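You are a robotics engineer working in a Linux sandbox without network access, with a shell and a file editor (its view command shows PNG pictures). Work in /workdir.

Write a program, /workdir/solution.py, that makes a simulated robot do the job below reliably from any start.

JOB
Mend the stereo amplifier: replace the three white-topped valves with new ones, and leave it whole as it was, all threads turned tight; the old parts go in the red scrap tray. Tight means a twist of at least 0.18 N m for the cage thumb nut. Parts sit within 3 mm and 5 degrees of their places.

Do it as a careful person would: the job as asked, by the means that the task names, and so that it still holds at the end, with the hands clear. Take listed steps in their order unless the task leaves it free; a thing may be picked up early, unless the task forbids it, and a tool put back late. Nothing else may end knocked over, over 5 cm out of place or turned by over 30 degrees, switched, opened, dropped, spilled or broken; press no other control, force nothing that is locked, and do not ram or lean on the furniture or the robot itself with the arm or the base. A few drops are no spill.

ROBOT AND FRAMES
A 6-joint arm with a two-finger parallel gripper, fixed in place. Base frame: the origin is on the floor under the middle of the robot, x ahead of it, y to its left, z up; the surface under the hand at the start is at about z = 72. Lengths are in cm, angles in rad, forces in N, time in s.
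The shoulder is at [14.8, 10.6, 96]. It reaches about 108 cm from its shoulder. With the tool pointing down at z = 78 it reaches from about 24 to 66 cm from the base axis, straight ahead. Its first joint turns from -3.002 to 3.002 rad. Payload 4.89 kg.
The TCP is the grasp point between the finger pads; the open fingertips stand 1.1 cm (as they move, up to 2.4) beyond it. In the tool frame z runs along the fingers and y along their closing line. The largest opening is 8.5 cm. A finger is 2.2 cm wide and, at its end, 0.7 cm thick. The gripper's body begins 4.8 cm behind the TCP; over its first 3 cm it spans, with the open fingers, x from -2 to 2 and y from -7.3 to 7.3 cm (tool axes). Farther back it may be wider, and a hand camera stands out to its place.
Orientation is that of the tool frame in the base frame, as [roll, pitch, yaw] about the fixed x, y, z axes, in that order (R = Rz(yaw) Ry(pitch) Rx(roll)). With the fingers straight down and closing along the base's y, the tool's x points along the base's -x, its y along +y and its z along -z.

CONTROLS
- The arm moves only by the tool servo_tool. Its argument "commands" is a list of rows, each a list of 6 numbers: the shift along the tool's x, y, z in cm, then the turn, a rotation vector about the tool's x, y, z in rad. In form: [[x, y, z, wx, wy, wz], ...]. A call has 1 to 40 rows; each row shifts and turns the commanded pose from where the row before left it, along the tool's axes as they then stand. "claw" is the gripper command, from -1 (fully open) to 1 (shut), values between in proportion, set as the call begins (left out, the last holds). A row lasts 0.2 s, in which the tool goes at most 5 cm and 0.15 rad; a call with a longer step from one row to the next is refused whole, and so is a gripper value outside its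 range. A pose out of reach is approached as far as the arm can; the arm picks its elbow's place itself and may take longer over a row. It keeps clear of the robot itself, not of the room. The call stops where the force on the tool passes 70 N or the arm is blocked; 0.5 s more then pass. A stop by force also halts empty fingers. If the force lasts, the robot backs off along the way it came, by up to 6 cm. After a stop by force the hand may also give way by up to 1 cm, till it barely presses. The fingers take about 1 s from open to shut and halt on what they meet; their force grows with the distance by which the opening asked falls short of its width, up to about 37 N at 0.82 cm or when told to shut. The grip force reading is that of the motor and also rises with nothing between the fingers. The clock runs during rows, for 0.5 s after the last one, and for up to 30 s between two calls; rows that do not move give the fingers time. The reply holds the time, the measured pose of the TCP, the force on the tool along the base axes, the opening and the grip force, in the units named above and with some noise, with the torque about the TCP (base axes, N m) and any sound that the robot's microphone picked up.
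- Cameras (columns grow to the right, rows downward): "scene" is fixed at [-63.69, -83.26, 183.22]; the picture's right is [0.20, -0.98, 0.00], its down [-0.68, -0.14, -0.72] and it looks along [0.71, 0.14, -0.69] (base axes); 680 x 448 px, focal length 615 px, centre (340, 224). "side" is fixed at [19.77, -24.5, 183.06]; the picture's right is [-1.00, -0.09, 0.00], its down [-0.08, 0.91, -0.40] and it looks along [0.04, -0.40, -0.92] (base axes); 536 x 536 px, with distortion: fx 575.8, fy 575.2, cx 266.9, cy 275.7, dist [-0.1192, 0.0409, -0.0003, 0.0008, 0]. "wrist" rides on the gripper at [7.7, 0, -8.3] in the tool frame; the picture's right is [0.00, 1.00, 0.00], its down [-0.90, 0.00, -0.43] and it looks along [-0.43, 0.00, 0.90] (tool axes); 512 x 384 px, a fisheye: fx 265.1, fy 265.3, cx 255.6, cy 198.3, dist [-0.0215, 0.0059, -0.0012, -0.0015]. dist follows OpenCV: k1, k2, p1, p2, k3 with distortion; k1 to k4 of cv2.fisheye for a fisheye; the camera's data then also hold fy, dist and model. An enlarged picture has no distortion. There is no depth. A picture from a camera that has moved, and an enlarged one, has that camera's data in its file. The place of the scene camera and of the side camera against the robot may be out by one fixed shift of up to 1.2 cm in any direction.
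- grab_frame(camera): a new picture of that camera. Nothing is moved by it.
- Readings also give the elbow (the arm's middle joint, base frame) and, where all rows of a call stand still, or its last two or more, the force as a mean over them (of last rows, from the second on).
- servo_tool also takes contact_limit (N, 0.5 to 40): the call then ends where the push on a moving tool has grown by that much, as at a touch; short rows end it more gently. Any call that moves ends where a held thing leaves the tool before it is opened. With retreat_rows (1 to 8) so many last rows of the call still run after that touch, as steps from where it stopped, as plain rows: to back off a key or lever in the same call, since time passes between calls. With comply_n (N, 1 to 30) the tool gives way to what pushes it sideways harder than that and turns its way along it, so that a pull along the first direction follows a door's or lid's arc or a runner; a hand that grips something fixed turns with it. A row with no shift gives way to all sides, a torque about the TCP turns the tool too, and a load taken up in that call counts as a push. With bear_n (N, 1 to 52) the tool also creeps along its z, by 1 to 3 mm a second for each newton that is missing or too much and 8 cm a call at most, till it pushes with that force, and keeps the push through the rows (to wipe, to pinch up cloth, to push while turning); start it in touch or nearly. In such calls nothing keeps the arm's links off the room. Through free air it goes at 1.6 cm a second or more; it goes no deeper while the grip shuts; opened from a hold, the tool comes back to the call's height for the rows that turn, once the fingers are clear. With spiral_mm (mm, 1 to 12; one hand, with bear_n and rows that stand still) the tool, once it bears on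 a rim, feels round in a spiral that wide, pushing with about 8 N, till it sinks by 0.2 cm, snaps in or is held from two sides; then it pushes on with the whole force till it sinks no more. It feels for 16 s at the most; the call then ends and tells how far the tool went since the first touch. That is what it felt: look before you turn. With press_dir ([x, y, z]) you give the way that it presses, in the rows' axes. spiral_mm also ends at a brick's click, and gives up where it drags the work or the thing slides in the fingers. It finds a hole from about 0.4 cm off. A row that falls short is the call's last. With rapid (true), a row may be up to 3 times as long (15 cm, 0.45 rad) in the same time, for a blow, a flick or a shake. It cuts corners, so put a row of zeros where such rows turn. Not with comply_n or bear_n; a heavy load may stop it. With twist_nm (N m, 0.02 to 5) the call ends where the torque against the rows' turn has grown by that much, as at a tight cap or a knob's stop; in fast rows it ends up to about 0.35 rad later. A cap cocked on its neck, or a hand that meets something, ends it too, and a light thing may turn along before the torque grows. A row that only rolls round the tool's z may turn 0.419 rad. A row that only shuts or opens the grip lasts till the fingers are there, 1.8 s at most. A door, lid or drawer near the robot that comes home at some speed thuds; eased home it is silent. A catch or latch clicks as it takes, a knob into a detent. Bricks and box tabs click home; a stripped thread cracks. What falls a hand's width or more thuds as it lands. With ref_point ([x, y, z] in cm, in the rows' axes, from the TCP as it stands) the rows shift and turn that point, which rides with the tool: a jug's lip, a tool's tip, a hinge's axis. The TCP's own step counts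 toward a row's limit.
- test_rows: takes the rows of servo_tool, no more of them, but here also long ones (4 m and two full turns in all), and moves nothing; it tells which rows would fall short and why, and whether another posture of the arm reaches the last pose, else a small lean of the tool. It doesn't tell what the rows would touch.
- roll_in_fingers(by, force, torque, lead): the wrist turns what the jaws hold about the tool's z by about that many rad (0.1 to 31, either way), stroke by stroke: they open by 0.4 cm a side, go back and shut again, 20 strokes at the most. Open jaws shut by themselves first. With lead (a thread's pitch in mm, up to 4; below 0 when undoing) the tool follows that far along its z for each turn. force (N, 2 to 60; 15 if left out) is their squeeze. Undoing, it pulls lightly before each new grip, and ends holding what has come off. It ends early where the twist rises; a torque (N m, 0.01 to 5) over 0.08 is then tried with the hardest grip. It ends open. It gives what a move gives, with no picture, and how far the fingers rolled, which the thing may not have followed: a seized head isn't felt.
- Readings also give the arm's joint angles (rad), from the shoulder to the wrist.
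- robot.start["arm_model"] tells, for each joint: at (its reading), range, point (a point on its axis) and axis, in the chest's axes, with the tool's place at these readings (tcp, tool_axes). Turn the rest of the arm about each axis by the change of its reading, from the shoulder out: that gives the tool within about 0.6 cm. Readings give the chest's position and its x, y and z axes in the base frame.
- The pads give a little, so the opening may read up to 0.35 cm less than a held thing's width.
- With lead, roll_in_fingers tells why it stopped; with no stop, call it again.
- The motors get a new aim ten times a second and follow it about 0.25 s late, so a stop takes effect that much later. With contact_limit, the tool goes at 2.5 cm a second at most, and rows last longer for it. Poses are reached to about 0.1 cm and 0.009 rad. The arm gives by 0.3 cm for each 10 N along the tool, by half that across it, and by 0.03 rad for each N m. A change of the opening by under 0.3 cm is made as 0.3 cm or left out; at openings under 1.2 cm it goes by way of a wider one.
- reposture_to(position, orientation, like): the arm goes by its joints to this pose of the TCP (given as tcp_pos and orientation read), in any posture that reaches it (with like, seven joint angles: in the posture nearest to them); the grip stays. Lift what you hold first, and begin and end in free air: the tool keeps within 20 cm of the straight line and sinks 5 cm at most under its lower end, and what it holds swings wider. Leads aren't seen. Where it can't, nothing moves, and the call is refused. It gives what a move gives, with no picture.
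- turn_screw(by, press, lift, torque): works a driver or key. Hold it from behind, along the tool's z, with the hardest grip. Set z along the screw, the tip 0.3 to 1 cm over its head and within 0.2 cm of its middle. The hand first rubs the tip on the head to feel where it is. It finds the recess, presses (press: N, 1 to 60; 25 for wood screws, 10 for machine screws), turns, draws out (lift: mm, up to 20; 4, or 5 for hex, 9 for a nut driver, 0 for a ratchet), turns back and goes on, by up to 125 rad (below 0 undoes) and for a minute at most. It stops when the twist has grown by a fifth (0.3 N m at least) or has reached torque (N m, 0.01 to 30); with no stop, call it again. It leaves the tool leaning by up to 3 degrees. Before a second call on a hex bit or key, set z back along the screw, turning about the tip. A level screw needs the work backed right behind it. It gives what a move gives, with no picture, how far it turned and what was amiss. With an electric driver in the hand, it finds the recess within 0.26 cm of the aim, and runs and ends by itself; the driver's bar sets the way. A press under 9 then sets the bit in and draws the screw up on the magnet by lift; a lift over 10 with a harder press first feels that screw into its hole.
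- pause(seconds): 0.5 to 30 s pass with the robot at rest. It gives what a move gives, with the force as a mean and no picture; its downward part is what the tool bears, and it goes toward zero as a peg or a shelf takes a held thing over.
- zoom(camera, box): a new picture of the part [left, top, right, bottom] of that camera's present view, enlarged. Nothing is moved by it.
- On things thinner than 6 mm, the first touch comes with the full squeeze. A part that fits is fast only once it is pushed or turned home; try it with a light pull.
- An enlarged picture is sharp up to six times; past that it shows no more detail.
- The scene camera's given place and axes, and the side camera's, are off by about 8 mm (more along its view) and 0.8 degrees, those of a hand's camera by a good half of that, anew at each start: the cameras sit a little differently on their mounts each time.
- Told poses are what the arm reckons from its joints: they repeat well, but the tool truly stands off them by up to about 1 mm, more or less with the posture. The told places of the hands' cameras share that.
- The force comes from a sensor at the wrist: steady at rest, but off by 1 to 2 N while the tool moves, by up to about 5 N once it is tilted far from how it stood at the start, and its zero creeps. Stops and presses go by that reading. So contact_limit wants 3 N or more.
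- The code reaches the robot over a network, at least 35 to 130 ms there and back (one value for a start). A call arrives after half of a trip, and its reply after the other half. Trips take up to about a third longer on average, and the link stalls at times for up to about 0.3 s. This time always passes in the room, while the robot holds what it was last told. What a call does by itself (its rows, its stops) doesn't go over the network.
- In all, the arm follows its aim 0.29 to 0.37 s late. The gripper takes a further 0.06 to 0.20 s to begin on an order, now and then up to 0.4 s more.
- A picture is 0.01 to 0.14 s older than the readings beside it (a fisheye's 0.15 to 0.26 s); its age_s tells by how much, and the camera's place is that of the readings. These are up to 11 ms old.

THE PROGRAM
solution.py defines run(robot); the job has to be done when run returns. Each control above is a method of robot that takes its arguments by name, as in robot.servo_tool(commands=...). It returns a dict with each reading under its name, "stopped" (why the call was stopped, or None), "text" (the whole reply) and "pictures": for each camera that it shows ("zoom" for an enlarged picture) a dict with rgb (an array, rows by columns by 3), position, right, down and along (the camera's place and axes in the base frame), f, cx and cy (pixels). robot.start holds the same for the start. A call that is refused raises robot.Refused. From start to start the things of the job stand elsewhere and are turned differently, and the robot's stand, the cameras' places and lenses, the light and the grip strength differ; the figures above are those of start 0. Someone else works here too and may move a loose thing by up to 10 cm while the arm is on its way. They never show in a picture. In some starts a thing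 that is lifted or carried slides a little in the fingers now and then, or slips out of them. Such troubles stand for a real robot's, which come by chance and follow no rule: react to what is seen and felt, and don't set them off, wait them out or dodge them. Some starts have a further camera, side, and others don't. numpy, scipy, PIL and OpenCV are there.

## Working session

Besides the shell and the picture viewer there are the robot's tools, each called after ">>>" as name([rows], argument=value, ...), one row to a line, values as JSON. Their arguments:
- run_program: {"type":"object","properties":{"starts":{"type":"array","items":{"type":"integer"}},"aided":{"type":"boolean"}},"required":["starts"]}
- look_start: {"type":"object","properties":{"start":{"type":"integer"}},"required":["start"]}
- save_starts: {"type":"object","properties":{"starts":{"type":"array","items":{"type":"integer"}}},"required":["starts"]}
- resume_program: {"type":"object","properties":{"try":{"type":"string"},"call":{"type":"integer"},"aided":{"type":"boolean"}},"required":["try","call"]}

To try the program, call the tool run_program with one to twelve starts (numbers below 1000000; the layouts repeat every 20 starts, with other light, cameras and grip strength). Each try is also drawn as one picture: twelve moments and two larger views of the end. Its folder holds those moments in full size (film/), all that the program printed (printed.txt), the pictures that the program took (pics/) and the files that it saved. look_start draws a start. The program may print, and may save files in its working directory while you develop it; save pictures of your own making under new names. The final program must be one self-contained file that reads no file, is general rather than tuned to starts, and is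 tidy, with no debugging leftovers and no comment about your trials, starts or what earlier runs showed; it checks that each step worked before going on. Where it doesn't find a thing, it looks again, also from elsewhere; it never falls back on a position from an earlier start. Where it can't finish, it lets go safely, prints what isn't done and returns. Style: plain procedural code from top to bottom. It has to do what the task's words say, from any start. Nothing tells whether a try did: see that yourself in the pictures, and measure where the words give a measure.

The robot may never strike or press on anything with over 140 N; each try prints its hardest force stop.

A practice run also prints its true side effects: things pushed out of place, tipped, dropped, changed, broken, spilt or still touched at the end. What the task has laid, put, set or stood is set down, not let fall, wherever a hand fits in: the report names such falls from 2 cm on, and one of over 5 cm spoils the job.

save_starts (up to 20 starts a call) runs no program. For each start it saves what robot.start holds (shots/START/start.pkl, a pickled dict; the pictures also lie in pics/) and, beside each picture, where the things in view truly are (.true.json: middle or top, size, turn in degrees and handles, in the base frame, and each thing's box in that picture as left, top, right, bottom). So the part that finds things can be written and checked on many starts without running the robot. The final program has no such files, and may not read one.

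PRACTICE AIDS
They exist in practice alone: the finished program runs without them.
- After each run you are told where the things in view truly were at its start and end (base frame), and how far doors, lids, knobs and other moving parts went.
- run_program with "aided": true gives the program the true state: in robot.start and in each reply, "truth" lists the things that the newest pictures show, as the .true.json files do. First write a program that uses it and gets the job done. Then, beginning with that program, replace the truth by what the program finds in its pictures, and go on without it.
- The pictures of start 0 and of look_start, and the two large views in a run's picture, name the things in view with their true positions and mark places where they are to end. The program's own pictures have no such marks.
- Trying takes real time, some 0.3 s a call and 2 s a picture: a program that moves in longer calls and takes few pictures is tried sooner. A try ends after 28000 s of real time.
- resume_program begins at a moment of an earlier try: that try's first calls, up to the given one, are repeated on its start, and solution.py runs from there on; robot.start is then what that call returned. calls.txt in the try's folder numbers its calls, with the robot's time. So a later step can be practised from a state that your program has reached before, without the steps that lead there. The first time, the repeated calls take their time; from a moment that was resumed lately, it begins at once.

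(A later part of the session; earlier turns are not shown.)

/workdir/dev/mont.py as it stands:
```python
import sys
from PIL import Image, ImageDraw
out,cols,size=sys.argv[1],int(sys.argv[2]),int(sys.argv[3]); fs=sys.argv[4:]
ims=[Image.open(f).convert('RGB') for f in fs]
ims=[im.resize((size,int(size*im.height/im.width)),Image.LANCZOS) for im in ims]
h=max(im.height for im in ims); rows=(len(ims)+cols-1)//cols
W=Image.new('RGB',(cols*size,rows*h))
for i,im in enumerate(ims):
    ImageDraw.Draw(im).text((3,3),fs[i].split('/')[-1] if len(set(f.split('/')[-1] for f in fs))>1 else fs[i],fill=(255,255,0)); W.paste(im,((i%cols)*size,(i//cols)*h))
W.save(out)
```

>>> run_program(starts=[1,2,3,5,8,10,15,18], aided=true)

```text
start 1: the program ran to its end; ended at 67 s after 49 calls; force stops 0; side effects: none; picture: runs/008_start1/film.png
truly, at the start (base frame, cm): valve cage middle [29.7, -46.7, 86.4], turned -135.0 degrees; mirror-topped valve middle [62.2, -30.4, 79.6], turned -135.0 degrees; mirror-topped valve middle [58.3, -34.3, 79.6], turned -135.0 degrees; mirror-topped valve middle [28.1, -48.3, 84.4], turned -135.0 degrees; mirror-topped valve middle [54.5, -38.2, 79.6], turned -135.0 degrees; cage thumb nut middle [37.3, -39.0, 90.6], turned -135.0 degrees; cage thumb nut middle [22.1, -54.3, 90.6], turned -135.0 degrees; white-topped valve middle [34.6, -41.8, 84.4], turned -135.0 degrees; white-topped valve middle [31.3, -45.0, 84.4], turned -135.0 degrees; white-topped valve middle [24.8, -51.5, 84.4], turned -135.0 degrees; scrap top [16.6, -76.0, 75.2], turned -135.0 degrees
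truly, at the end (base frame, cm): valve cage middle [29.7, -46.7, 86.4], turned -135.0 degrees; mirror-topped valve middle [62.2, -30.4, 79.6], turned -135.0 degrees; mirror-topped valve middle [58.3, -34.3, 79.6], turned -135.0 degrees; mirror-topped valve middle [28.1, -48.3, 84.4], turned -135.0 degrees; mirror-topped valve middle [54.5, -38.2, 79.6], turned -135.0 degrees; cage thumb nut middle [37.3, -39.0, 90.6], turned -135.0 degrees; cage thumb nut middle [22.1, -54.3, 90.6], turned -135.0 degrees; white-topped valve middle [34.6, -41.8, 84.4], turned -135.0 degrees; white-topped valve middle [31.3, -45.0, 84.4], turned -135.0 degrees; white-topped valve middle [24.8, -51.5, 84.4], turned -135.0 degrees; scrap top [16.6, -76.0, 75.2], turned -135.0 degrees; blue lead plug middle [75.5, -19.3, 72.7], turned 137.0 degrees; stereo amplifier middle [32.2, -49.1, 83.1], turned -135.0 degrees; blue lead plug middle [80.4, -24.2, 72.7], turned -46.0 degrees; red lead plug middle [86.1, -29.9, 72.7], turned -46.0 degrees; beige repair board middle [31.8, -48.8, 74.0], turned -135.0 degrees
truly, parts that move: badge press plunger slides from 0 (shut) to 31 (open) mm: -0 at the start, -0 to -0 on the way, -0 at the end
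start 0.0 p [-28.81, -0.52, 118.71] tilt [-0.0, 0.0] F [-0.2, -0.1, -0.1] T [0.02, -0.03, 0.0] w 8.5 0.0 q6 -0.803
cal 4.3 p [-10.84, 7.66, 98.95] tilt [-0.001, -0.001] F [0.0, 0.4, 0.8] T [-0.06, 0.0, 0.02] w 8.5 0.0 q6 -0.326
cal 8.3 p [-10.75, -0.03, 97.04] tilt [0.004, 0.001] F [0.7, 0.1, 0.6] T [0.01, 0.09, 0.01] w 8.5 0.1 q6 -2.382
cal 12.3 p [-10.75, -0.01, 97.05] tilt [-0.001, 0.001] F [0.5, 0.2, 0.2] T [-0.03, 0.09, 0.01] w 8.5 0.0 q6 1.319 mean force: [0.43, 0.12, 0.18]
cal 15.9 p [-0.04, 2.95, 104.04] tilt [-0.0, 0.004] F [0.4, 0.1, -0.7] T [0.01, 0.05, 0.01] w 8.5 0.1 q6 -0.545
cal 19.5 p [10.79, -0.03, 97.06] tilt [0.003, -0.0] F [0.5, 0.3, -0.3] T [-0.03, 0.07, 0.01] w 8.5 0.0 q6 0.962
cal 23.4 p [10.78, -0.03, 97.08] tilt [0.0, 0.002] F [0.3, 0.2, -0.3] T [-0.03, 0.05, 0.01] w 8.5 0.1 q6 -2.735 mean force: [0.41, 0.29, -0.19]
cal 27.4 p [10.75, 7.61, 99.03] tilt [-0.002, 0.005] F [0.0, 0.5, 0.4] T [-0.08, 0.0, 0.01] w 8.5 0.0 q6 -0.649
grip 43.1 p [-28.98, 11.47, 82.77] tilt [0.0, -0.0] F [0.1, 0.6, 1.4] T [-0.1, 0.02, 0.02] w 3.08 42.1 q6 1.557 mean force: [0.33, 0.54, 0.98]
  held h0 [-0.    0.04  3.24] 0 -135.0 3.08
  held h1 [0.07 0.01 3.22] 0 -135.0 3.08
  held h2 [-0.01  0.03  3.2 ] 0 -135.0 3.08
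  held h3 [0.01 0.01 3.2 ] 0 -135.0 3.08
  held h4 [0.01 0.08 3.21] 0 -135.0 3.08
  held h5 [0.06 0.01 3.23] 0 -135.0 3.08
STOP 63.8 p [-28.93, 11.49, 82.74] tilt [0.0, -0.0] F [0.2, 0.4, 0.0] T [-0.06, 0.02, 0.02] w 3.08 42.3 q6 1.555 stopped in row 36: the force on the tool changed by as much

start 2: the program ran to its end; ended at 65 s after 49 calls; force stops 0; side effects: none; picture: runs/008_start2/film.png
truly, at the start (base frame, cm): valve cage middle [26.2, -64.3, 86.4], turned -135.0 degrees; mirror-topped valve middle [58.7, -48.1, 79.6], turned -135.0 degrees; mirror-topped valve middle [54.8, -52.0, 79.6], turned -135.0 degrees; mirror-topped valve middle [24.5, -66.0, 84.4], turned -135.0 degrees; mirror-topped valve middle [50.9, -55.9, 79.6], turned -135.0 degrees; cage thumb nut middle [33.8, -56.7, 90.6], turned -135.0 degrees; cage thumb nut middle [18.5, -72.0, 90.6], turned -135.0 degrees; white-topped valve middle [31.1, -59.5, 84.4], turned -135.0 degrees; white-topped valve middle [27.8, -62.7, 84.4], turned -135.0 degrees; white-topped valve middle [21.3, -69.2, 84.4], turned -135.0 degrees; scrap top [13.1, -93.7, 75.2], turned -135.0 degrees
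truly, at the end (base frame, cm): valve cage middle [26.2, -64.3, 86.4], turned -135.0 degrees; mirror-topped valve middle [58.7, -48.1, 79.6], turned -135.0 degrees; mirror-topped valve middle [54.8, -52.0, 79.6], turned -135.0 degrees; mirror-topped valve middle [24.5, -66.0, 84.4], turned -135.0 degrees; mirror-topped valve middle [50.9, -55.9, 79.6], turned -135.0 degrees; cage thumb nut middle [33.8, -56.7, 90.6], turned -135.0 degrees; cage thumb nut middle [18.5, -72.0, 90.6], turned -135.0 degrees; white-topped valve middle [31.1, -59.5, 84.4], turned -135.0 degrees; white-topped valve middle [27.8, -62.7, 84.4], turned -135.0 degrees; white-topped valve middle [21.3, -69.2, 84.4], turned -135.0 degrees; scrap top [13.1, -93.7, 75.2], turned -135.0 degrees; blue lead plug middle [71.9, -37.0, 72.7], turned 137.0 degrees; blue lead plug middle [76.9, -41.9, 72.7], turned -46.0 degrees; stereo amplifier middle [28.7, -66.8, 83.1], turned -135.0 degrees; red lead plug middle [82.5, -47.6, 72.7], turned -46.0 degrees; leaflet middle [52.2, -86.4, 85.3], turned -127.0 degrees
start 0.0 p [-40.27, -20.0, 112.93] tilt [-0.002, 0.001] F [-0.2, 0.2, -0.3] T [-0.03, -0.03, 0.0] w 8.51 0.0 q6 -0.897
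cal 5.1 p [-10.84, 7.74, 98.98] tilt [0.003, -0.0] F [0.0, 0.1, -0.3] T [0.0, -0.03, 0.02] w 8.51 0.0 q6 -0.489
cal 9.0 p [-10.82, -0.01, 97.05] tilt [0.005, 0.002] F [0.3, 0.2, -0.2] T [0.0, 0.04, 0.01] w 8.51 0.1 q6 -2.545
cal 12.7 p [-10.78, 0.05, 97.07] tilt [-0.002, 0.003] F [0.0, 0.8, -0.4] T [-0.11, -0.01, -0.01] w 8.51 0.1 q6 1.155 mean force: [-0.06, 0.9, -0.58]
cal 16.2 p [-0.02, 3.03, 104.1] tilt [0.001, 0.004] F [-0.2, 0.5, -0.8] T [-0.08, -0.03, -0.01] w 8.51 0.0 q6 -0.656
cal 19.8 p [10.79, -0.01, 97.02] tilt [0.003, -0.0] F [0.1, 0.7, -0.2] T [-0.1, 0.01, 0.01] w 8.51 0.1 q6 0.899
cal 23.6 p [10.73, 0.06, 97.07] tilt [-0.001, 0.001] F [0.0, 0.5, -0.7] T [-0.07, 0.0, 0.02] w 8.51 0.1 q6 -2.794
cal 27.5 p [10.75, 7.74, 99.0] tilt [0.003, 0.003] F [0.2, 0.6, -0.6] T [-0.09, 0.04, -0.01] w 8.51 0.1 q6 -0.728
grip 42.2 p [-29.03, 11.58, 82.73] tilt [-0.001, -0.002] F [-0.2, 0.5, 0.8] T [0.0, -0.01, 0.0] w 3.12 30.9 q6 1.349 mean force: [0.01, 0.54, 0.44]
  held h0 [0.02 0.02 3.11] 1 -135.0 3.12
  held h1 [-0.03  0.01  3.12] 1 -135.0 3.12
  held h2 [-0.08  0.01  3.13] 1 -135.0 3.12
  held h3 [-0.04 -0.02  3.15] 1 -135.0 3.12
  held h4 [-0.    0.05  3.2 ] 1 -135.0 3.12
  held h5 [ 0.   -0.02  3.16] 1 -135.0 3.12
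STOP 62.4 p [-28.98, 11.59, 82.74] tilt [0.001, -0.001] F [0.3, 0.4, 0.4] T [-0.07, 0.03, 0.0] w 3.12 30.9 q6 1.349 stopped in row 36: the force on the tool changed by as much

start 3: the program ran to its end; ended at 66 s after 49 calls; force stops 0; side effects: none; picture: runs/008_start3/film.png
truly, at the start (base frame, cm): valve cage middle [26.2, -57.3, 86.4], turned -135.0 degrees; mirror-topped valve middle [58.7, -41.0, 79.6], turned -135.0 degrees; mirror-topped valve middle [54.8, -44.9, 79.6], turned -135.0 degrees; mirror-topped valve middle [24.5, -58.9, 84.4], turned -135.0 degrees; mirror-topped valve middle [50.9, -48.8, 79.6], turned -135.0 degrees; cage thumb nut middle [33.8, -49.6, 90.6], turned -135.0 degrees; cage thumb nut middle [18.5, -64.9, 90.6], turned -135.0 degrees; white-topped valve middle [31.0, -52.4, 84.4], turned -135.0 degrees; white-topped valve middle [27.8, -55.6, 84.4], turned -135.0 degrees; white-topped valve middle [21.3, -62.2, 84.4], turned -135.0 degrees; scrap top [13.1, -86.6, 75.2], turned -135.0 degrees; stereo amplifier middle [28.6, -59.8, 83.1], turned -135.0 degrees; beige repair board middle [28.3, -59.4, 74.0], turned -135.0 degrees
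truly, at the end (base frame, cm): valve cage middle [26.2, -57.3, 86.4], turned -135.0 degrees; mirror-topped valve middle [58.7, -41.0, 79.6], turned -135.0 degrees; mirror-topped valve middle [54.9, -44.9, 79.6], turned -135.0 degrees; mirror-topped valve middle [24.5, -58.9, 84.4], turned -135.0 degrees; mirror-topped valve middle [50.9, -48.8, 79.6], turned -135.0 degrees; cage thumb nut middle [33.8, -49.6, 90.6], turned -135.0 degrees; cage thumb nut middle [18.5, -64.9, 90.6], turned -135.0 degrees; white-topped valve middle [31.0, -52.4, 84.4], turned -135.0 degrees; white-topped valve middle [27.8, -55.6, 84.4], turned -135.0 degrees; white-topped valve middle [21.3, -62.2, 84.4], turned -135.0 degrees; scrap top [13.1, -86.6, 75.2], turned -135.0 degrees; blue lead plug middle [71.9, -29.9, 72.7], turned 137.0 degrees; blue lead plug middle [76.9, -34.9, 72.7], turned -46.0 degrees; stereo amplifier middle [28.6, -59.8, 83.1], turned -135.0 degrees; red lead plug middle [82.5, -40.5, 72.7], turned -46.0 degrees; beige repair board middle [28.3, -59.4, 74.0], turned -135.0 degrees
truly, parts that move: badge press plunger slides from 0 (shut) to 31 (open) mm: -0 at the start, -0 to -0 on the way, -0 at the end
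start 0.0 p [4.58, -4.48, 110.87] tilt [0.0, 0.001] F [0.1, 0.0, 0.2] T [-0.01, 0.01, 0.0] w 8.51 0.1 q6 -1.564
cal 4.1 p [-10.81, 7.72, 98.98] tilt [0.0, -0.003] F [-0.6, -0.2, 0.5] T [0.0, -0.1, 0.0] w 8.51 0.1 q6 -0.454
cal 8.1 p [-10.79, 0.02, 97.05] tilt [-0.003, -0.004] F [-0.3, -0.4, 0.2] T [0.07, -0.04, -0.01] w 8.51 0.1 q6 -2.512
cal 11.9 p [-10.79, 0.04, 97.06] tilt [-0.002, -0.001] F [-0.6, -0.1, 0.0] T [0.01, -0.08, -0.01] w 8.51 0.1 q6 1.185 mean force: [-0.59, -0.2, 0.0]
cal 15.5 p [-0.01, 3.01, 104.09] tilt [-0.003, 0.0] F [0.1, 0.0, 0.1] T [0.01, 0.01, -0.02] w 8.51 0.0 q6 -0.637
cal 19.2 p [10.82, -0.04, 97.02] tilt [-0.001, -0.005] F [-0.3, 0.1, 0.0] T [0.01, -0.04, -0.02] w 8.51 0.0 q6 0.904
cal 23.2 p [10.81, -0.03, 97.04] tilt [0.002, -0.004] F [-0.4, 0.1, 0.2] T [0.0, -0.06, -0.01] w 8.51 0.1 q6 -2.798 mean force: [-0.5, 0.0, 0.2]
cal 27.1 p [10.79, 7.72, 99.07] tilt [-0.0, -0.0] F [-0.5, 0.2, -0.2] T [-0.02, -0.08, -0.02] w 8.51 0.1 q6 -0.719
grip 42.7 p [-28.93, 11.54, 82.76] tilt [-0.001, 0.001] F [-0.5, -0.3, 1.0] T [0.05, -0.08, 0.0] w 3.08 30.5 q6 1.405 mean force: [-0.43, -0.29, 0.98]
  held h0 [ 0.08 -0.04  3.16] 0 -135.0 3.08
  held h1 [0.01 0.01 3.2 ] 0 -135.0 3.08
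  held h2 [ 0.07 -0.05  3.23] 0 -135.0 3.08
  held h3 [0.13 0.01 3.2 ] 0 -135.0 3.08
  held h4 [0.09 0.01 3.17] 0 -135.0 3.08
  held h5 [ 0.05 -0.02  3.17] 0 -135.0 3.08
STOP 63.3 p [-29.0, 11.6, 82.75] tilt [-0.001, 0.001] F [-0.7, 0.3, 0.6] T [-0.04, -0.13, 0.0] w 3.08 30.5 q6 1.405 stopped in row 36: the force on the tool changed by as much

start 5: the program ran to its end; ended at 68 s after 49 calls; force stops 0; side effects: none; picture: runs/008_start5/film.png
truly, at the start (base frame, cm): valve cage middle [22.6, -60.8, 86.4], turned -135.0 degrees; mirror-topped valve middle [55.2, -44.5, 79.6], turned -135.0 degrees; mirror-topped valve middle [51.3, -48.4, 79.6], turned -135.0 degrees; mirror-topped valve middle [21.0, -62.4, 84.4], turned -135.0 degrees; mirror-topped valve middle [47.4, -52.3, 79.6], turned -135.0 degrees; cage thumb nut middle [30.3, -53.2, 90.6], turned -135.0 degrees; cage thumb nut middle [15.0, -68.4, 90.6], turned -135.0 degrees; white-topped valve middle [27.5, -55.9, 84.4], turned -135.0 degrees; white-topped valve middle [24.3, -59.2, 84.4], turned -135.0 degrees; white-topped valve middle [17.8, -65.7, 84.4], turned -135.0 degrees; scrap top [9.6, -90.2, 75.2], turned -135.0 degrees; stereo amplifier middle [25.1, -63.3, 83.1], turned -135.0 degrees; beige repair board middle [24.8, -62.9, 74.0], turned -135.0 degrees
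truly, at the end (base frame, cm): valve cage middle [22.6, -60.8, 86.4], turned -135.0 degrees; mirror-topped valve middle [55.2, -44.5, 79.6], turned -135.0 degrees; mirror-topped valve middle [51.2, -48.5, 79.6], turned -135.0 degrees; mirror-topped valve middle [21.0, -62.4, 84.4], turned -135.0 degrees; mirror-topped valve middle [47.4, -52.3, 79.6], turned -135.0 degrees; cage thumb nut middle [30.3, -53.2, 90.6], turned -135.0 degrees; cage thumb nut middle [15.0, -68.4, 90.6], turned -135.0 degrees; white-topped valve middle [27.5, -55.9, 84.4], turned -135.0 degrees; white-topped valve middle [24.3, -59.2, 84.4], turned -135.0 degrees; white-topped valve middle [17.8, -65.7, 84.4], turned -135.0 degrees; scrap top [9.6, -90.2, 75.2], turned -135.0 degrees; blue lead plug middle [68.4, -33.4, 72.7], turned 137.0 degrees; stereo amplifier middle [25.1, -63.3, 83.1], turned -135.0 degrees; blue lead plug middle [73.3, -38.4, 72.7], turned -46.0 degrees; red lead plug middle [79.0, -44.0, 72.7], turned -46.0 degrees; beige repair board middle [24.8, -62.9, 74.0], turned -135.0 degrees
truly, parts that move: badge press plunger slides from 0 (shut) to 31 (open) mm: -0 at the start, -0 to -0 on the way, -0 at the end
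start 0.0 p [-19.55, 2.28, 113.44] tilt [-0.0, -0.001] F [0.0, -0.3, -0.3] T [0.04, 0.0, 0.0] w 8.53 0.0 q6 -1.22
cal 4.3 p [-10.75, 7.75, 99.02] tilt [-0.002, 0.001] F [-0.2, 0.0, 0.1] T [0.0, -0.04, 0.0] w 8.53 0.1 q6 -0.52
cal 8.3 p [-10.76, 0.01, 97.06] tilt [0.004, 0.002] F [0.2, -0.3, -0.1] T [0.05, 0.01, -0.01] w 8.53 0.0 q6 -2.594
cal 12.3 p [-10.75, 0.0, 97.09] tilt [-0.002, 0.003] F [0.1, -0.4, 0.0] T [0.06, -0.01, -0.01] w 8.53 0.0 q6 1.11
cal 15.9 p [-0.0, 3.03, 104.02] tilt [0.001, 0.001] F [0.2, 0.4, -0.1] T [-0.04, 0.04, -0.02] w 8.53 0.0 q6 -0.7
cal 19.7 p [10.78, 0.04, 96.98] tilt [0.003, 0.004] F [0.5, -0.1, -0.1] T [0.03, 0.07, 0.0] w 8.53 0.1 q6 0.843
cal 23.7 p [10.78, 0.02, 96.99] tilt [-0.003, 0.001] F [-0.1, -0.2, -0.1] T [0.03, -0.01, 0.0] w 8.53 0.1 q6 -2.852 mean force: [-0.16, 0.0, 0.05]
cal 27.7 p [10.77, 7.72, 98.94] tilt [-0.003, 0.003] F [0.0, 0.0, -0.1] T [0.0, -0.01, -0.01] w 8.53 0.0 q6 -0.773
grip 43.7 p [-29.01, 11.5, 82.76] tilt [-0.001, 0.001] F [0.2, -0.1, 0.5] T [0.02, 0.01, 0.01] w 3.07 33.0 q6 1.332 mean force: [-0.19, -0.07, 0.41]
  held h0 [0.05 0.01 3.22] 0 -135.0 3.07
  held h1 [ 0.05 -0.02  3.23] 0 -135.0 3.07
  held h2 [ 0.04 -0.02  3.24] 0 -135.0 3.07
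  held h3 [0.04 0.01 3.21] 0 -135.0 3.07
  held h4 [0.01 0.02 3.19] 0 -135.0 3.07
  held h5 [-0.03 -0.02  3.18] 0 -135.0 3.07
STOP 64.8 p [-28.92, 11.53, 82.77] tilt [-0.001, 0.001] F [0.0, 0.0, 0.5] T [0.01, -0.01, 0.0] w 3.07 32.9 q6 1.33 stopped in row 36: the force on the tool changed by as much

start 8: the program ran to its end; ended at 67 s after 49 calls; force stops 0; side effects: none; picture: runs/008_start8/film.png
truly, at the start (base frame, cm): valve cage middle [36.8, -60.8, 86.4], turned -135.0 degrees; mirror-topped valve middle [69.3, -44.5, 79.6], turned -135.0 degrees; mirror-topped valve middle [65.4, -48.4, 79.6], turned -135.0 degrees; mirror-topped valve middle [35.2, -62.4, 84.4], turned -135.0 degrees; mirror-topped valve middle [61.5, -52.3, 79.6], turned -135.0 degrees; cage thumb nut middle [44.4, -53.2, 90.6], turned -135.0 degrees; cage thumb nut middle [29.1, -68.4, 90.6], turned -135.0 degrees; white-topped valve middle [41.7, -55.9, 84.4], turned -135.0 degrees; white-topped valve middle [38.4, -59.2, 84.4], turned -135.0 degrees; white-topped valve middle [31.9, -65.7, 84.4], turned -135.0 degrees; scrap top [23.7, -90.2, 75.2], turned -135.0 degrees
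truly, at the end (base frame, cm): valve cage middle [36.8, -60.8, 86.4], turned -135.0 degrees; mirror-topped valve middle [69.3, -44.5, 79.6], turned -135.0 degrees; mirror-topped valve middle [65.4, -48.5, 79.6], turned -135.0 degrees; mirror-topped valve middle [35.2, -62.4, 84.4], turned -135.0 degrees; mirror-topped valve middle [61.5, -52.3, 79.6], turned -135.0 degrees; cage thumb nut middle [44.4, -53.2, 90.6], turned -135.0 degrees; cage thumb nut middle [29.1, -68.4, 90.6], turned -135.0 degrees; white-topped valve middle [41.7, -55.9, 84.4], turned -135.0 degrees; white-topped valve middle [38.4, -59.2, 84.4], turned -135.0 degrees; white-topped valve middle [31.9, -65.7, 84.4], turned -135.0 degrees; scrap top [23.7, -90.2, 75.2], turned -135.0 degrees; blue lead plug middle [82.5, -33.4, 72.7], turned 137.0 degrees; blue lead plug middle [87.5, -38.4, 72.7], turned -46.0 degrees; stereo amplifier middle [39.3, -63.3, 83.1], turned -135.0 degrees; leaflet middle [62.6, -81.5, 85.3], turned -140.0 degrees; red lead plug middle [93.1, -44.0, 72.7], turned -46.0 degrees
truly, parts that move: badge press plunger slides from 0 (shut) to 31 (open) mm: -0 at the start, -0 to -0 on the way, -0 at the end
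start 0.0 p [-1.97, -28.12, 118.37] tilt [0.002, -0.002] F [0.0, 0.1, -0.3] T [-0.01, 0.0, 0.0] w 8.5 0.0 q6 -1.6
cal 4.3 p [-10.76, 7.61, 98.97] tilt [-0.004, -0.001] F [-0.7, -0.1, -0.3] T [0.0, -0.1, -0.03] w 8.5 0.0 q6 -0.326
cal 8.3 p [-10.76, -0.04, 97.03] tilt [0.001, -0.002] F [-0.4, 0.1, 0.2] T [0.02, -0.08, 0.0] w 8.5 0.0 q6 -2.368
cal 12.1 p [-10.76, -0.06, 97.02] tilt [-0.002, -0.002] F [-0.5, 0.1, -0.3] T [0.02, -0.08, 0.0] w 8.5 0.2 q6 1.333 mean force: [-0.44, 0.22, -0.23]
cal 15.6 p [-0.0, 2.94, 104.07] tilt [-0.003, 0.0] F [-0.4, 0.5, -0.4] T [-0.04, -0.05, -0.04] w 8.5 0.0 q6 -0.49
cal 19.3 p [10.85, -0.06, 96.97] tilt [-0.004, 0.002] F [-0.3, 0.2, 0.2] T [-0.01, -0.04, -0.02] w 8.5 0.1 q6 1.056
cal 23.1 p [10.84, -0.01, 97.05] tilt [-0.001, -0.002] F [-0.1, -0.1, -0.1] T [0.03, -0.02, -0.02] w 8.5 0.0 q6 -2.644 mean force: [0.09, -0.11, -0.19]
cal 27.0 p [10.8, 7.66, 98.91] tilt [-0.003, 0.001] F [-0.5, 0.7, -0.1] T [-0.1, -0.04, -0.02] w 8.5 0.0 q6 -0.585
grip 43.8 p [-29.0, 11.52, 82.64] tilt [-0.004, -0.002] F [-0.1, 0.0, 0.7] T [0.0, -0.01, -0.02] w 3.08 39.4 q6 1.499 mean force: [-0.13, 0.18, 0.51]
  held h0 [ 0.05 -0.05  3.1 ] 0 -135.0 3.08
  held h1 [0.02 0.05 3.07] 0 -135.0 3.08
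  held h2 [ 0.02 -0.01  3.06] 0 -135.0 3.08
  held h3 [ 0.03 -0.07  3.1 ] 0 -135.0 3.08
  held h4 [0.06 0.02 3.12] 0 -135.0 3.08
  held h5 [-0.02  0.01  3.12] 0 -135.0 3.08
back 64.6 p [-28.95, 11.57, 82.63] tilt [-0.002, -0.004] F [0.2, -0.1, 0.6] T [0.0, 0.0, 0.01] w 3.08 40.0 q6 1.499 stopped in row 37: the force on the tool changed by as much

start 10: the program ran to its end; ended at 71 s after 49 calls; force stops 0; side effects: none; picture: runs/008_start10/film.png
truly, at the start (base frame, cm): valve cage middle [29.7, -60.8, 86.4], turned -135.0 degrees; mirror-topped valve middle [62.2, -44.5, 79.6], turned -135.0 degrees; mirror-topped valve middle [58.3, -48.4, 79.6], turned -135.0 degrees; mirror-topped valve middle [28.1, -62.4, 84.4], turned -135.0 degrees; mirror-topped valve middle [54.5, -52.3, 79.6], turned -135.0 degrees; cage thumb nut middle [37.3, -53.2, 90.6], turned -135.0 degrees; cage thumb nut middle [22.1, -68.4, 90.6], turned -135.0 degrees; white-topped valve middle [34.6, -55.9, 84.4], turned -135.0 degrees; white-topped valve middle [31.3, -59.2, 84.4], turned -135.0 degrees; white-topped valve middle [24.8, -65.7, 84.4], turned -135.0 degrees; scrap top [16.6, -90.2, 75.2], turned -135.0 degrees; stereo amplifier middle [32.2, -63.3, 83.1], turned -135.0 degrees; beige repair board middle [31.8, -62.9, 74.0], turned -135.0 degrees
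truly, at the end (base frame, cm): valve cage middle [29.7, -60.8, 86.4], turned -135.0 degrees; mirror-topped valve middle [62.2, -44.5, 79.6], turned -135.0 degrees; mirror-topped valve middle [58.3, -48.5, 79.6], turned -135.0 degrees; mirror-topped valve middle [28.1, -62.4, 84.4], turned -135.0 degrees; mirror-topped valve middle [54.5, -52.3, 79.6], turned -135.0 degrees; cage thumb nut middle [37.3, -53.2, 90.6], turned -135.0 degrees; cage thumb nut middle [22.1, -68.4, 90.6], turned -135.0 degrees; white-topped valve middle [34.6, -55.9, 84.4], turned -135.0 degrees; white-topped valve middle [31.3, -59.2, 84.4], turned -135.0 degrees; white-topped valve middle [24.8, -65.7, 84.4], turned -135.0 degrees; scrap top [16.6, -90.2, 75.2], turned -135.0 degrees; blue lead plug middle [75.5, -33.4, 72.7], turned 137.0 degrees; stereo amplifier middle [32.2, -63.3, 83.1], turned -135.0 degrees; blue lead plug middle [80.4, -38.4, 72.7], turned -46.0 degrees; red lead plug middle [86.1, -44.0, 72.7], turned -46.0 degrees; beige repair board middle [31.8, -62.9, 74.0], turned -135.0 degrees
truly, parts that move: badge press plunger slides from 0 (shut) to 31 (open) mm: -0 at the start, -0 to -0 on the way, -0 at the end
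start 0.0 p [2.01, -16.2, 110.3] tilt [0.0, -0.002] F [0.1, 0.1, 0.1] T [-0.01, 0.01, 0.0] w 8.53 0.0 q6 -1.623
cal 4.5 p [-10.78, 7.68, 98.92] tilt [-0.001, -0.001] F [-0.6, 0.1, 0.2] T [-0.02, -0.09, 0.02] w 8.53 0.0 q6 -0.421
cal 8.7 p [-10.74, -0.01, 97.03] tilt [0.003, -0.001] F [0.0, -0.4, 0.3] T [0.06, -0.02, 0.02] w 8.53 0.0 q6 -2.473
cal 12.8 p [-10.76, -0.03, 97.01] tilt [-0.004, -0.003] F [0.0, -0.1, 0.0] T [0.0, -0.01, -0.02] w 8.53 0.0 q6 1.227 mean force: [0.0, -0.13, -0.15]
cal 16.6 p [-0.0, 3.0, 104.04] tilt [0.003, 0.002] F [-0.1, 0.2, -0.3] T [-0.01, -0.01, 0.0] w 8.53 0.0 q6 -0.593
cal 20.6 p [10.8, 0.02, 97.0] tilt [0.004, 0.002] F [0.1, 0.1, 0.0] T [-0.01, 0.03, 0.0] w 8.53 0.0 q6 0.948
cal 24.7 p [10.79, 0.01, 97.02] tilt [-0.005, 0.002] F [-0.2, 0.2, 0.0] T [-0.02, -0.02, 0.01] w 8.53 0.1 q6 -2.74 mean force: [-0.16, 0.15, 0.1]
cal 28.9 p [10.82, 7.66, 98.9] tilt [-0.001, 0.003] F [0.1, 0.4, -0.3] T [-0.07, -0.01, 0.01] w 8.53 0.0 q6 -0.674
grip 45.7 p [-28.97, 11.52, 82.77] tilt [-0.004, 0.001] F [-0.3, -0.1, 0.2] T [0.0, -0.06, 0.03] w 3.07 32.3 q6 1.424 mean force: [-0.17, -0.05, 0.03]
  held h0 [0.02 0.01 3.21] 0 -135.0 3.07
  held h1 [ 0.09 -0.04  3.25] 0 -135.0 3.07
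  held h2 [0.06 0.01 3.21] 0 -135.0 3.07
  held h3 [-0.01  0.04  3.15] 0 -135.0 3.07
  held h4 [0.02 0.04 3.14] 0 -135.0 3.07
  held h5 [0.   0.04 3.17] 0 -135.0 3.07
back 67.9 p [-28.91, 11.5, 82.75] tilt [-0.001, -0.0] F [0.0, -0.1, 0.2] T [-0.02, -0.03, 0.0] w 3.07 33.3 q6 1.422 stopped in row 36: the force on the tool changed by as much

start 15: the program ran to its end; ended at 68 s after 49 calls; force stops 0; side effects: none; picture: runs/008_start15/film.png
truly, at the start (base frame, cm): valve cage middle [60.8, 29.7, 86.4], turned -45.0 degrees; mirror-topped valve middle [44.5, 62.2, 79.6], turned -45.0 degrees; mirror-topped valve middle [48.4, 58.3, 79.6], turned -45.0 degrees; mirror-topped valve middle [62.4, 28.1, 84.4], turned -45.0 degrees; mirror-topped valve middle [52.3, 54.4, 79.6], turned -45.0 degrees; cage thumb nut middle [53.2, 37.3, 90.6], turned -45.0 degrees; cage thumb nut middle [68.4, 22.1, 90.6], turned -45.0 degrees; white-topped valve middle [55.9, 34.6, 84.4], turned -45.0 degrees; white-topped valve middle [59.2, 31.3, 84.4], turned -45.0 degrees; white-topped valve middle [65.7, 24.8, 84.4], turned -45.0 degrees; scrap top [90.2, 16.6, 75.2], turned -45.0 degrees
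truly, at the end (base frame, cm): valve cage middle [60.8, 29.7, 86.4], turned -45.0 degrees; mirror-topped valve middle [44.5, 62.2, 79.6], turned -45.0 degrees; mirror-topped valve middle [48.4, 58.2, 79.6], turned -45.0 degrees; mirror-topped valve middle [62.4, 28.1, 84.4], turned -45.0 degrees; mirror-topped valve middle [52.3, 54.4, 79.6], turned -45.0 degrees; cage thumb nut middle [53.2, 37.3, 90.6], turned -45.0 degrees; cage thumb nut middle [68.4, 22.1, 90.6], turned -45.0 degrees; white-topped valve middle [55.9, 34.6, 84.4], turned -45.0 degrees; white-topped valve middle [59.2, 31.3, 84.4], turned -45.0 degrees; white-topped valve middle [65.7, 24.8, 84.4], turned -45.0 degrees; scrap top [90.2, 16.6, 75.2], turned -45.0 degrees; blue lead plug middle [33.4, 75.4, 72.7], turned -133.0 degrees; blue lead plug middle [38.4, 80.4, 72.7], turned 44.0 degrees; stereo amplifier middle [63.3, 32.2, 83.1], turned -45.0 degrees; leaflet middle [81.0, 54.3, 85.3], turned -43.0 degrees; red lead plug middle [44.1, 86.1, 72.7], turned 44.0 degrees
truly, parts that move: badge press plunger slides from 0 (shut) to 31 (open) mm: -0 at the start, -0 to -0 on the way, -0 at the end
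start 0.0 p [-27.73, -8.29, 113.28] tilt [-0.0, -0.0] F [0.1, 0.0, 0.1] T [0.01, 0.01, 0.0] w 8.52 0.1 q6 0.717
cal 4.5 p [-10.85, 7.71, 98.98] tilt [0.003, 0.0] F [0.3, -0.3, 0.7] T [0.07, 0.02, 0.0] w 8.52 0.1 q6 -0.298
cal 8.5 p [-10.79, 0.04, 97.07] tilt [-0.0, -0.004] F [0.3, 0.3, 0.5] T [-0.04, 0.02, 0.02] w 8.52 0.1 q6 -2.34
cal 12.4 p [-10.8, 0.05, 97.1] tilt [-0.001, -0.002] F [0.2, -0.1, 0.5] T [0.01, 0.01, 0.0] w 8.52 0.0 q6 1.36
cal 16.1 p [-0.05, 3.05, 104.08] tilt [-0.003, 0.003] F [-0.1, 0.0, -0.2] T [-0.01, -0.01, 0.01] w 8.52 0.0 q6 -0.483
cal 19.8 p [10.78, 0.06, 97.03] tilt [0.001, -0.002] F [-0.2, 0.1, 0.3] T [-0.02, -0.05, 0.03] w 8.52 0.0 q6 1.052
cal 23.8 p [10.77, 0.07, 97.04] tilt [-0.003, -0.003] F [0.1, 0.3, 0.5] T [-0.04, 0.01, 0.02] w 8.52 0.1 q6 -2.644 mean force: [0.05, 0.13, 0.35]
cal 27.9 p [10.75, 7.73, 99.06] tilt [-0.002, -0.002] F [-0.4, -0.3, 0.3] T [0.04, -0.06, -0.02] w 8.52 0.1 q6 -0.583
grip 43.9 p [-29.03, 11.56, 82.78] tilt [-0.003, 0.0] F [0.3, 0.0, 1.0] T [0.02, 0.04, 0.01] w 3.08 44.7 q6 1.538 mean force: [0.0, 0.0, 1.01]
  held h0 [-0.06  0.03  3.24] 1 -45.0 3.08
  held h1 [-0.11 -0.04  3.25] 1 -45.0 3.08
  held h2 [ 0.   -0.    3.21] 1 -45.0 3.08
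  held h3 [-0.09  0.06  3.17] 1 -45.0 3.08
  held h4 [-0.08 -0.03  3.24] 1 -45.0 3.08
  held h5 [-0.08  0.01  3.17] 1 -45.0 3.08
back 64.8 p [-28.93, 11.45, 82.78] tilt [-0.003, 0.0] F [0.5, 0.3, 1.0] T [0.0, 0.01, 0.01] w 3.08 44.0 q6 1.536 stopped in row 36: the force on the tool changed by as much

start 18: the program ran to its end; ended at 69 s after 49 calls; force stops 0; side effects: none; picture: runs/008_start18/film.png
truly, at the start (base frame, cm): valve cage middle [26.2, -43.1, 86.4], turned -135.0 degrees; mirror-topped valve middle [58.7, -26.9, 79.6], turned -135.0 degrees; mirror-topped valve middle [54.8, -30.7, 79.6], turned -135.0 degrees; mirror-topped valve middle [24.5, -44.8, 84.4], turned -135.0 degrees; mirror-topped valve middle [50.9, -34.6, 79.6], turned -135.0 degrees; cage thumb nut middle [33.8, -35.5, 90.6], turned -135.0 degrees; cage thumb nut middle [18.5, -50.8, 90.6], turned -135.0 degrees; white-topped valve middle [31.0, -38.2, 84.4], turned -135.0 degrees; white-topped valve middle [27.8, -41.5, 84.4], turned -135.0 degrees; white-topped valve middle [21.3, -48.0, 84.4], turned -135.0 degrees; scrap top [13.1, -72.5, 75.2], turned -135.0 degrees
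truly, at the end (base frame, cm): valve cage middle [26.2, -43.1, 86.4], turned -135.0 degrees; mirror-topped valve middle [58.7, -26.9, 79.6], turned -135.0 degrees; mirror-topped valve middle [54.8, -30.8, 79.6], turned -135.0 degrees; mirror-topped valve middle [24.5, -44.8, 84.4], turned -135.0 degrees; mirror-topped valve middle [50.9, -34.6, 79.6], turned -135.0 degrees; cage thumb nut middle [33.8, -35.5, 90.6], turned -135.0 degrees; cage thumb nut middle [18.5, -50.8, 90.6], turned -135.0 degrees; white-topped valve middle [31.0, -38.2, 84.4], turned -135.0 degrees; white-topped valve middle [27.8, -41.5, 84.4], turned -135.0 degrees; white-topped valve middle [21.3, -48.0, 84.4], turned -135.0 degrees; scrap top [13.1, -72.5, 75.2], turned -135.0 degrees; blue lead plug middle [71.9, -15.8, 72.7], turned 137.0 degrees; blue lead plug middle [76.9, -20.7, 72.7], turned -46.0 degrees; stereo amplifier middle [28.6, -45.6, 83.1], turned -135.0 degrees; red lead plug middle [82.5, -26.4, 72.7], turned -46.0 degrees; beige repair board middle [28.3, -45.2, 74.0], turned -135.0 degrees
truly, parts that move: badge press plunger slides from 0 (shut) to 31 (open) mm: -0 at the start, -0 to -0 on the way, -0 at the end
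start 0.0 p [31.19, -13.29, 128.49] tilt [0.0, -0.002] F [0.0, -0.2, 0.0] T [0.03, 0.0, 0.0] w 8.52 0.0 q6 -2.009
cal 4.9 p [-10.8, 7.65, 99.02] tilt [-0.0, 0.003] F [0.0, -0.3, 0.0] T [0.06, 0.0, 0.0] w 8.52 0.1 q6 -0.361
cal 9.0 p [-10.77, -0.05, 97.07] tilt [0.003, 0.003] F [0.5, -0.3, 0.1] T [0.05, 0.08, -0.01] w 8.52 0.0 q6 -2.424
cal 13.0 p [-10.75, -0.05, 97.08] tilt [-0.001, 0.001] F [0.4, -0.4, 0.1] T [0.05, 0.05, -0.01] w 8.52 0.0 q6 1.276
cal 16.6 p [-0.01, 2.95, 104.08] tilt [-0.0, 0.001] F [0.4, 0.0, -0.5] T [0.01, 0.07, -0.02] w 8.52 0.1 q6 -0.595
cal 20.4 p [10.77, -0.07, 97.02] tilt [0.001, -0.004] F [0.4, 0.1, 0.1] T [0.0, 0.06, -0.01] w 8.52 0.1 q6 0.895
cal 24.4 p [10.75, -0.05, 97.03] tilt [0.001, -0.001] F [0.1, 0.2, 0.1] T [-0.01, 0.02, -0.01] w 8.52 0.0 q6 -2.805 mean force: [0.17, 0.14, 0.15]
cal 28.5 p [10.81, 7.71, 99.0] tilt [-0.005, 0.004] F [0.0, -0.3, -0.3] T [0.06, 0.01, -0.02] w 8.52 0.1 q6 -0.707
grip 44.3 p [-28.98, 11.48, 82.71] tilt [0.003, 0.003] F [0.2, -0.3, 1.0] T [0.05, -0.01, -0.01] w 3.08 29.0 q6 1.557 mean force: [0.17, -0.16, 0.8]
  held h0 [ 0.06 -0.03  3.08] 1 -135.0 3.08
  held h1 [-0.06 -0.03  3.16] 1 -135.0 3.08
  held h2 [ 0.02 -0.06  3.09] 1 -135.0 3.08
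  held h3 [0.05 0.   3.19] 1 -135.0 3.08
  held h4 [-0.01 -0.06  3.12] 1 -135.0 3.08
  held h5 [ 0.03 -0.07  3.17] 1 -135.0 3.08
back 65.6 p [-28.99, 11.52, 82.7] tilt [0.003, 0.003] F [0.2, 0.2, 0.5] T [0.01, 0.05, 0.0] w 3.08 29.1 q6 1.557 stopped in row 36: the force on the tool changed by as much
```

```bash
cd /workdir; for d in $(ls -d runs/* | tail -8); do echo $d; grep -E "held|STOP|grip|back|heard|Error" $d/printed.txt | sed 's/mean force: \[[^]]*\]//; s/tilt \[[^]]*\]//; s/T \[[^]]*\]//' | cut -c1-130 | tr '\n' ';' | sed 's/  */ /g'; echo; done
```

```text
runs/008_start1
grip 43.1 p [-28.98, 11.47, 82.77] F [0.1, 0.6, 1.4] w 3.08 42.1 q6 1.557 ; held h0 [-0. 0.04 3.24] 0 -135.0 3.08; held h1 [0.07 0.01 3.22] 0 -135.0 3.08; held h2 [-0.01 0.03 3.2 ] 0 -135.0 3.08; held h3 [0.01 0.01 3.2 ] 0 -135.0 3.08; held h4 [0.01 0.08 3.21] 0 -135.0 3.08; held h5 [0.06 0.01 3.23] 0 -135.0 3.08;STOP 63.8 p [-28.93, 11.49, 82.74] F [0.2, 0.4, 0.0] w 3.08 42.3 q6 1.555 stopped in row 36: the force on the tool changed by as;
runs/008_start10
grip 45.7 p [-28.97, 11.52, 82.77] F [-0.3, -0.1, 0.2] w 3.07 32.3 q6 1.424 ; held h0 [0.02 0.01 3.21] 0 -135.0 3.07; held h1 [ 0.09 -0.04 3.25] 0 -135.0 3.07; held h2 [0.06 0.01 3.21] 0 -135.0 3.07; held h3 [-0.01 0.04 3.15] 0 -135.0 3.07; held h4 [0.02 0.04 3.14] 0 -135.0 3.07; held h5 [0. 0.04 3.17] 0 -135.0 3.07;back 67.9 p [-28.91, 11.5, 82.75] F [0.0, -0.1, 0.2] w 3.07 33.3 q6 1.422 stopped in row 36: the force on the tool changed by as;
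runs/008_start15
grip 43.9 p [-29.03, 11.56, 82.78] F [0.3, 0.0, 1.0] w 3.08 44.7 q6 1.538 ; held h0 [-0.06 0.03 3.24] 1 -45.0 3.08; held h1 [-0.11 -0.04 3.25] 1 -45.0 3.08; held h2 [ 0. -0. 3.21] 1 -45.0 3.08; held h3 [-0.09 0.06 3.17] 1 -45.0 3.08; held h4 [-0.08 -0.03 3.24] 1 -45.0 3.08; held h5 [-0.08 0.01 3.17] 1 -45.0 3.08;back 64.8 p [-28.93, 11.45, 82.78] F [0.5, 0.3, 1.0] w 3.08 44.0 q6 1.536 stopped in row 36: the force on the tool changed by as;
runs/008_start18
grip 44.3 p [-28.98, 11.48, 82.71] F [0.2, -0.3, 1.0] w 3.08 29.0 q6 1.557 ; held h0 [ 0.06 -0.03 3.08] 1 -135.0 3.08; held h1 [-0.06 -0.03 3.16] 1 -135.0 3.08; held h2 [ 0.02 -0.06 3.09] 1 -135.0 3.08; held h3 [0.05 0. 3.19] 1 -135.0 3.08; held h4 [-0.01 -0.06 3.12] 1 -135.0 3.08; held h5 [ 0.03 -0.07 3.17] 1 -135.0 3.08;back 65.6 p [-28.99, 11.52, 82.7] F [0.2, 0.2, 0.5] w 3.08 29.1 q6 1.557 stopped in row 36: the force on the tool changed by as ;
runs/008_start2
grip 42.2 p [-29.03, 11.58, 82.73] F [-0.2, 0.5, 0.8] w 3.12 30.9 q6 1.349 ; held h0 [0.02 0.02 3.11] 1 -135.0 3.12; held h1 [-0.03 0.01 3.12] 1 -135.0 3.12; held h2 [-0.08 0.01 3.13] 1 -135.0 3.12; held h3 [-0.04 -0.02 3.15] 1 -135.0 3.12; held h4 [-0. 0.05 3.2 ] 1 -135.0 3.12; held h5 [ 0. -0.02 3.16] 1 -135.0 3.12;STOP 62.4 p [-28.98, 11.59, 82.74] F [0.3, 0.4, 0.4] w 3.12 30.9 q6 1.349 stopped in row 36: the force on the tool changed by as;
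runs/008_start3
grip 42.7 p [-28.93, 11.54, 82.76] F [-0.5, -0.3, 1.0] w 3.08 30.5 q6 1.405 ; held h0 [ 0.08 -0.04 3.16] 0 -135.0 3.08; held h1 [0.01 0.01 3.2 ] 0 -135.0 3.08; held h2 [ 0.07 -0.05 3.23] 0 -135.0 3.08; held h3 [0.13 0.01 3.2 ] 0 -135.0 3.08; held h4 [0.09 0.01 3.17] 0 -135.0 3.08; held h5 [ 0.05 -0.02 3.17] 0 -135.0 3.08;STOP 63.3 p [-29.0, 11.6, 82.75] F [-0.7, 0.3, 0.6] w 3.08 30.5 q6 1.405 stopped in row 36: the force on the tool changed by as ;
runs/008_start5
grip 43.7 p [-29.01, 11.5, 82.76] F [0.2, -0.1, 0.5] w 3.07 33.0 q6 1.332 ; held h0 [0.05 0.01 3.22] 0 -135.0 3.07; held h1 [ 0.05 -0.02 3.23] 0 -135.0 3.07; held h2 [ 0.04 -0.02 3.24] 0 -135.0 3.07; held h3 [0.04 0.01 3.21] 0 -135.0 3.07; held h4 [0.01 0.02 3.19] 0 -135.0 3.07; held h5 [-0.03 -0.02 3.18] 0 -135.0 3.07;STOP 64.8 p [-28.92, 11.53, 82.77] F [0.0, 0.0, 0.5] w 3.07 32.9 q6 1.33 stopped in row 36: the force on the tool changed by as ;
runs/008_start8
grip 43.8 p [-29.0, 11.52, 82.64] F [-0.1, 0.0, 0.7] w 3.08 39.4 q6 1.499 ; held h0 [ 0.05 -0.05 3.1 ] 0 -135.0 3.08; held h1 [0.02 0.05 3.07] 0 -135.0 3.08; held h2 [ 0.02 -0.01 3.06] 0 -135.0 3.08; held h3 [ 0.03 -0.07 3.1 ] 0 -135.0 3.08; held h4 [0.06 0.02 3.12] 0 -135.0 3.08; held h5 [-0.02 0.01 3.12] 0 -135.0 3.08;back 64.6 p [-28.95, 11.57, 82.63] F [0.2, -0.1, 0.6] w 3.08 40.0 q6 1.499 stopped in row 37: the force on the tool changed by a;
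```

```bash
cd /workdir
python3 dev/mont.py v/a.png 4 480 runs/008_start{1,2,15,18}/survey.png runs/008_start{1,2,15,18}/cal0.png runs/008_start{3,5,8,10}/cal4.png runs/008_start{3,5,8,10}/nadir.png
```

```text
(no output)
```

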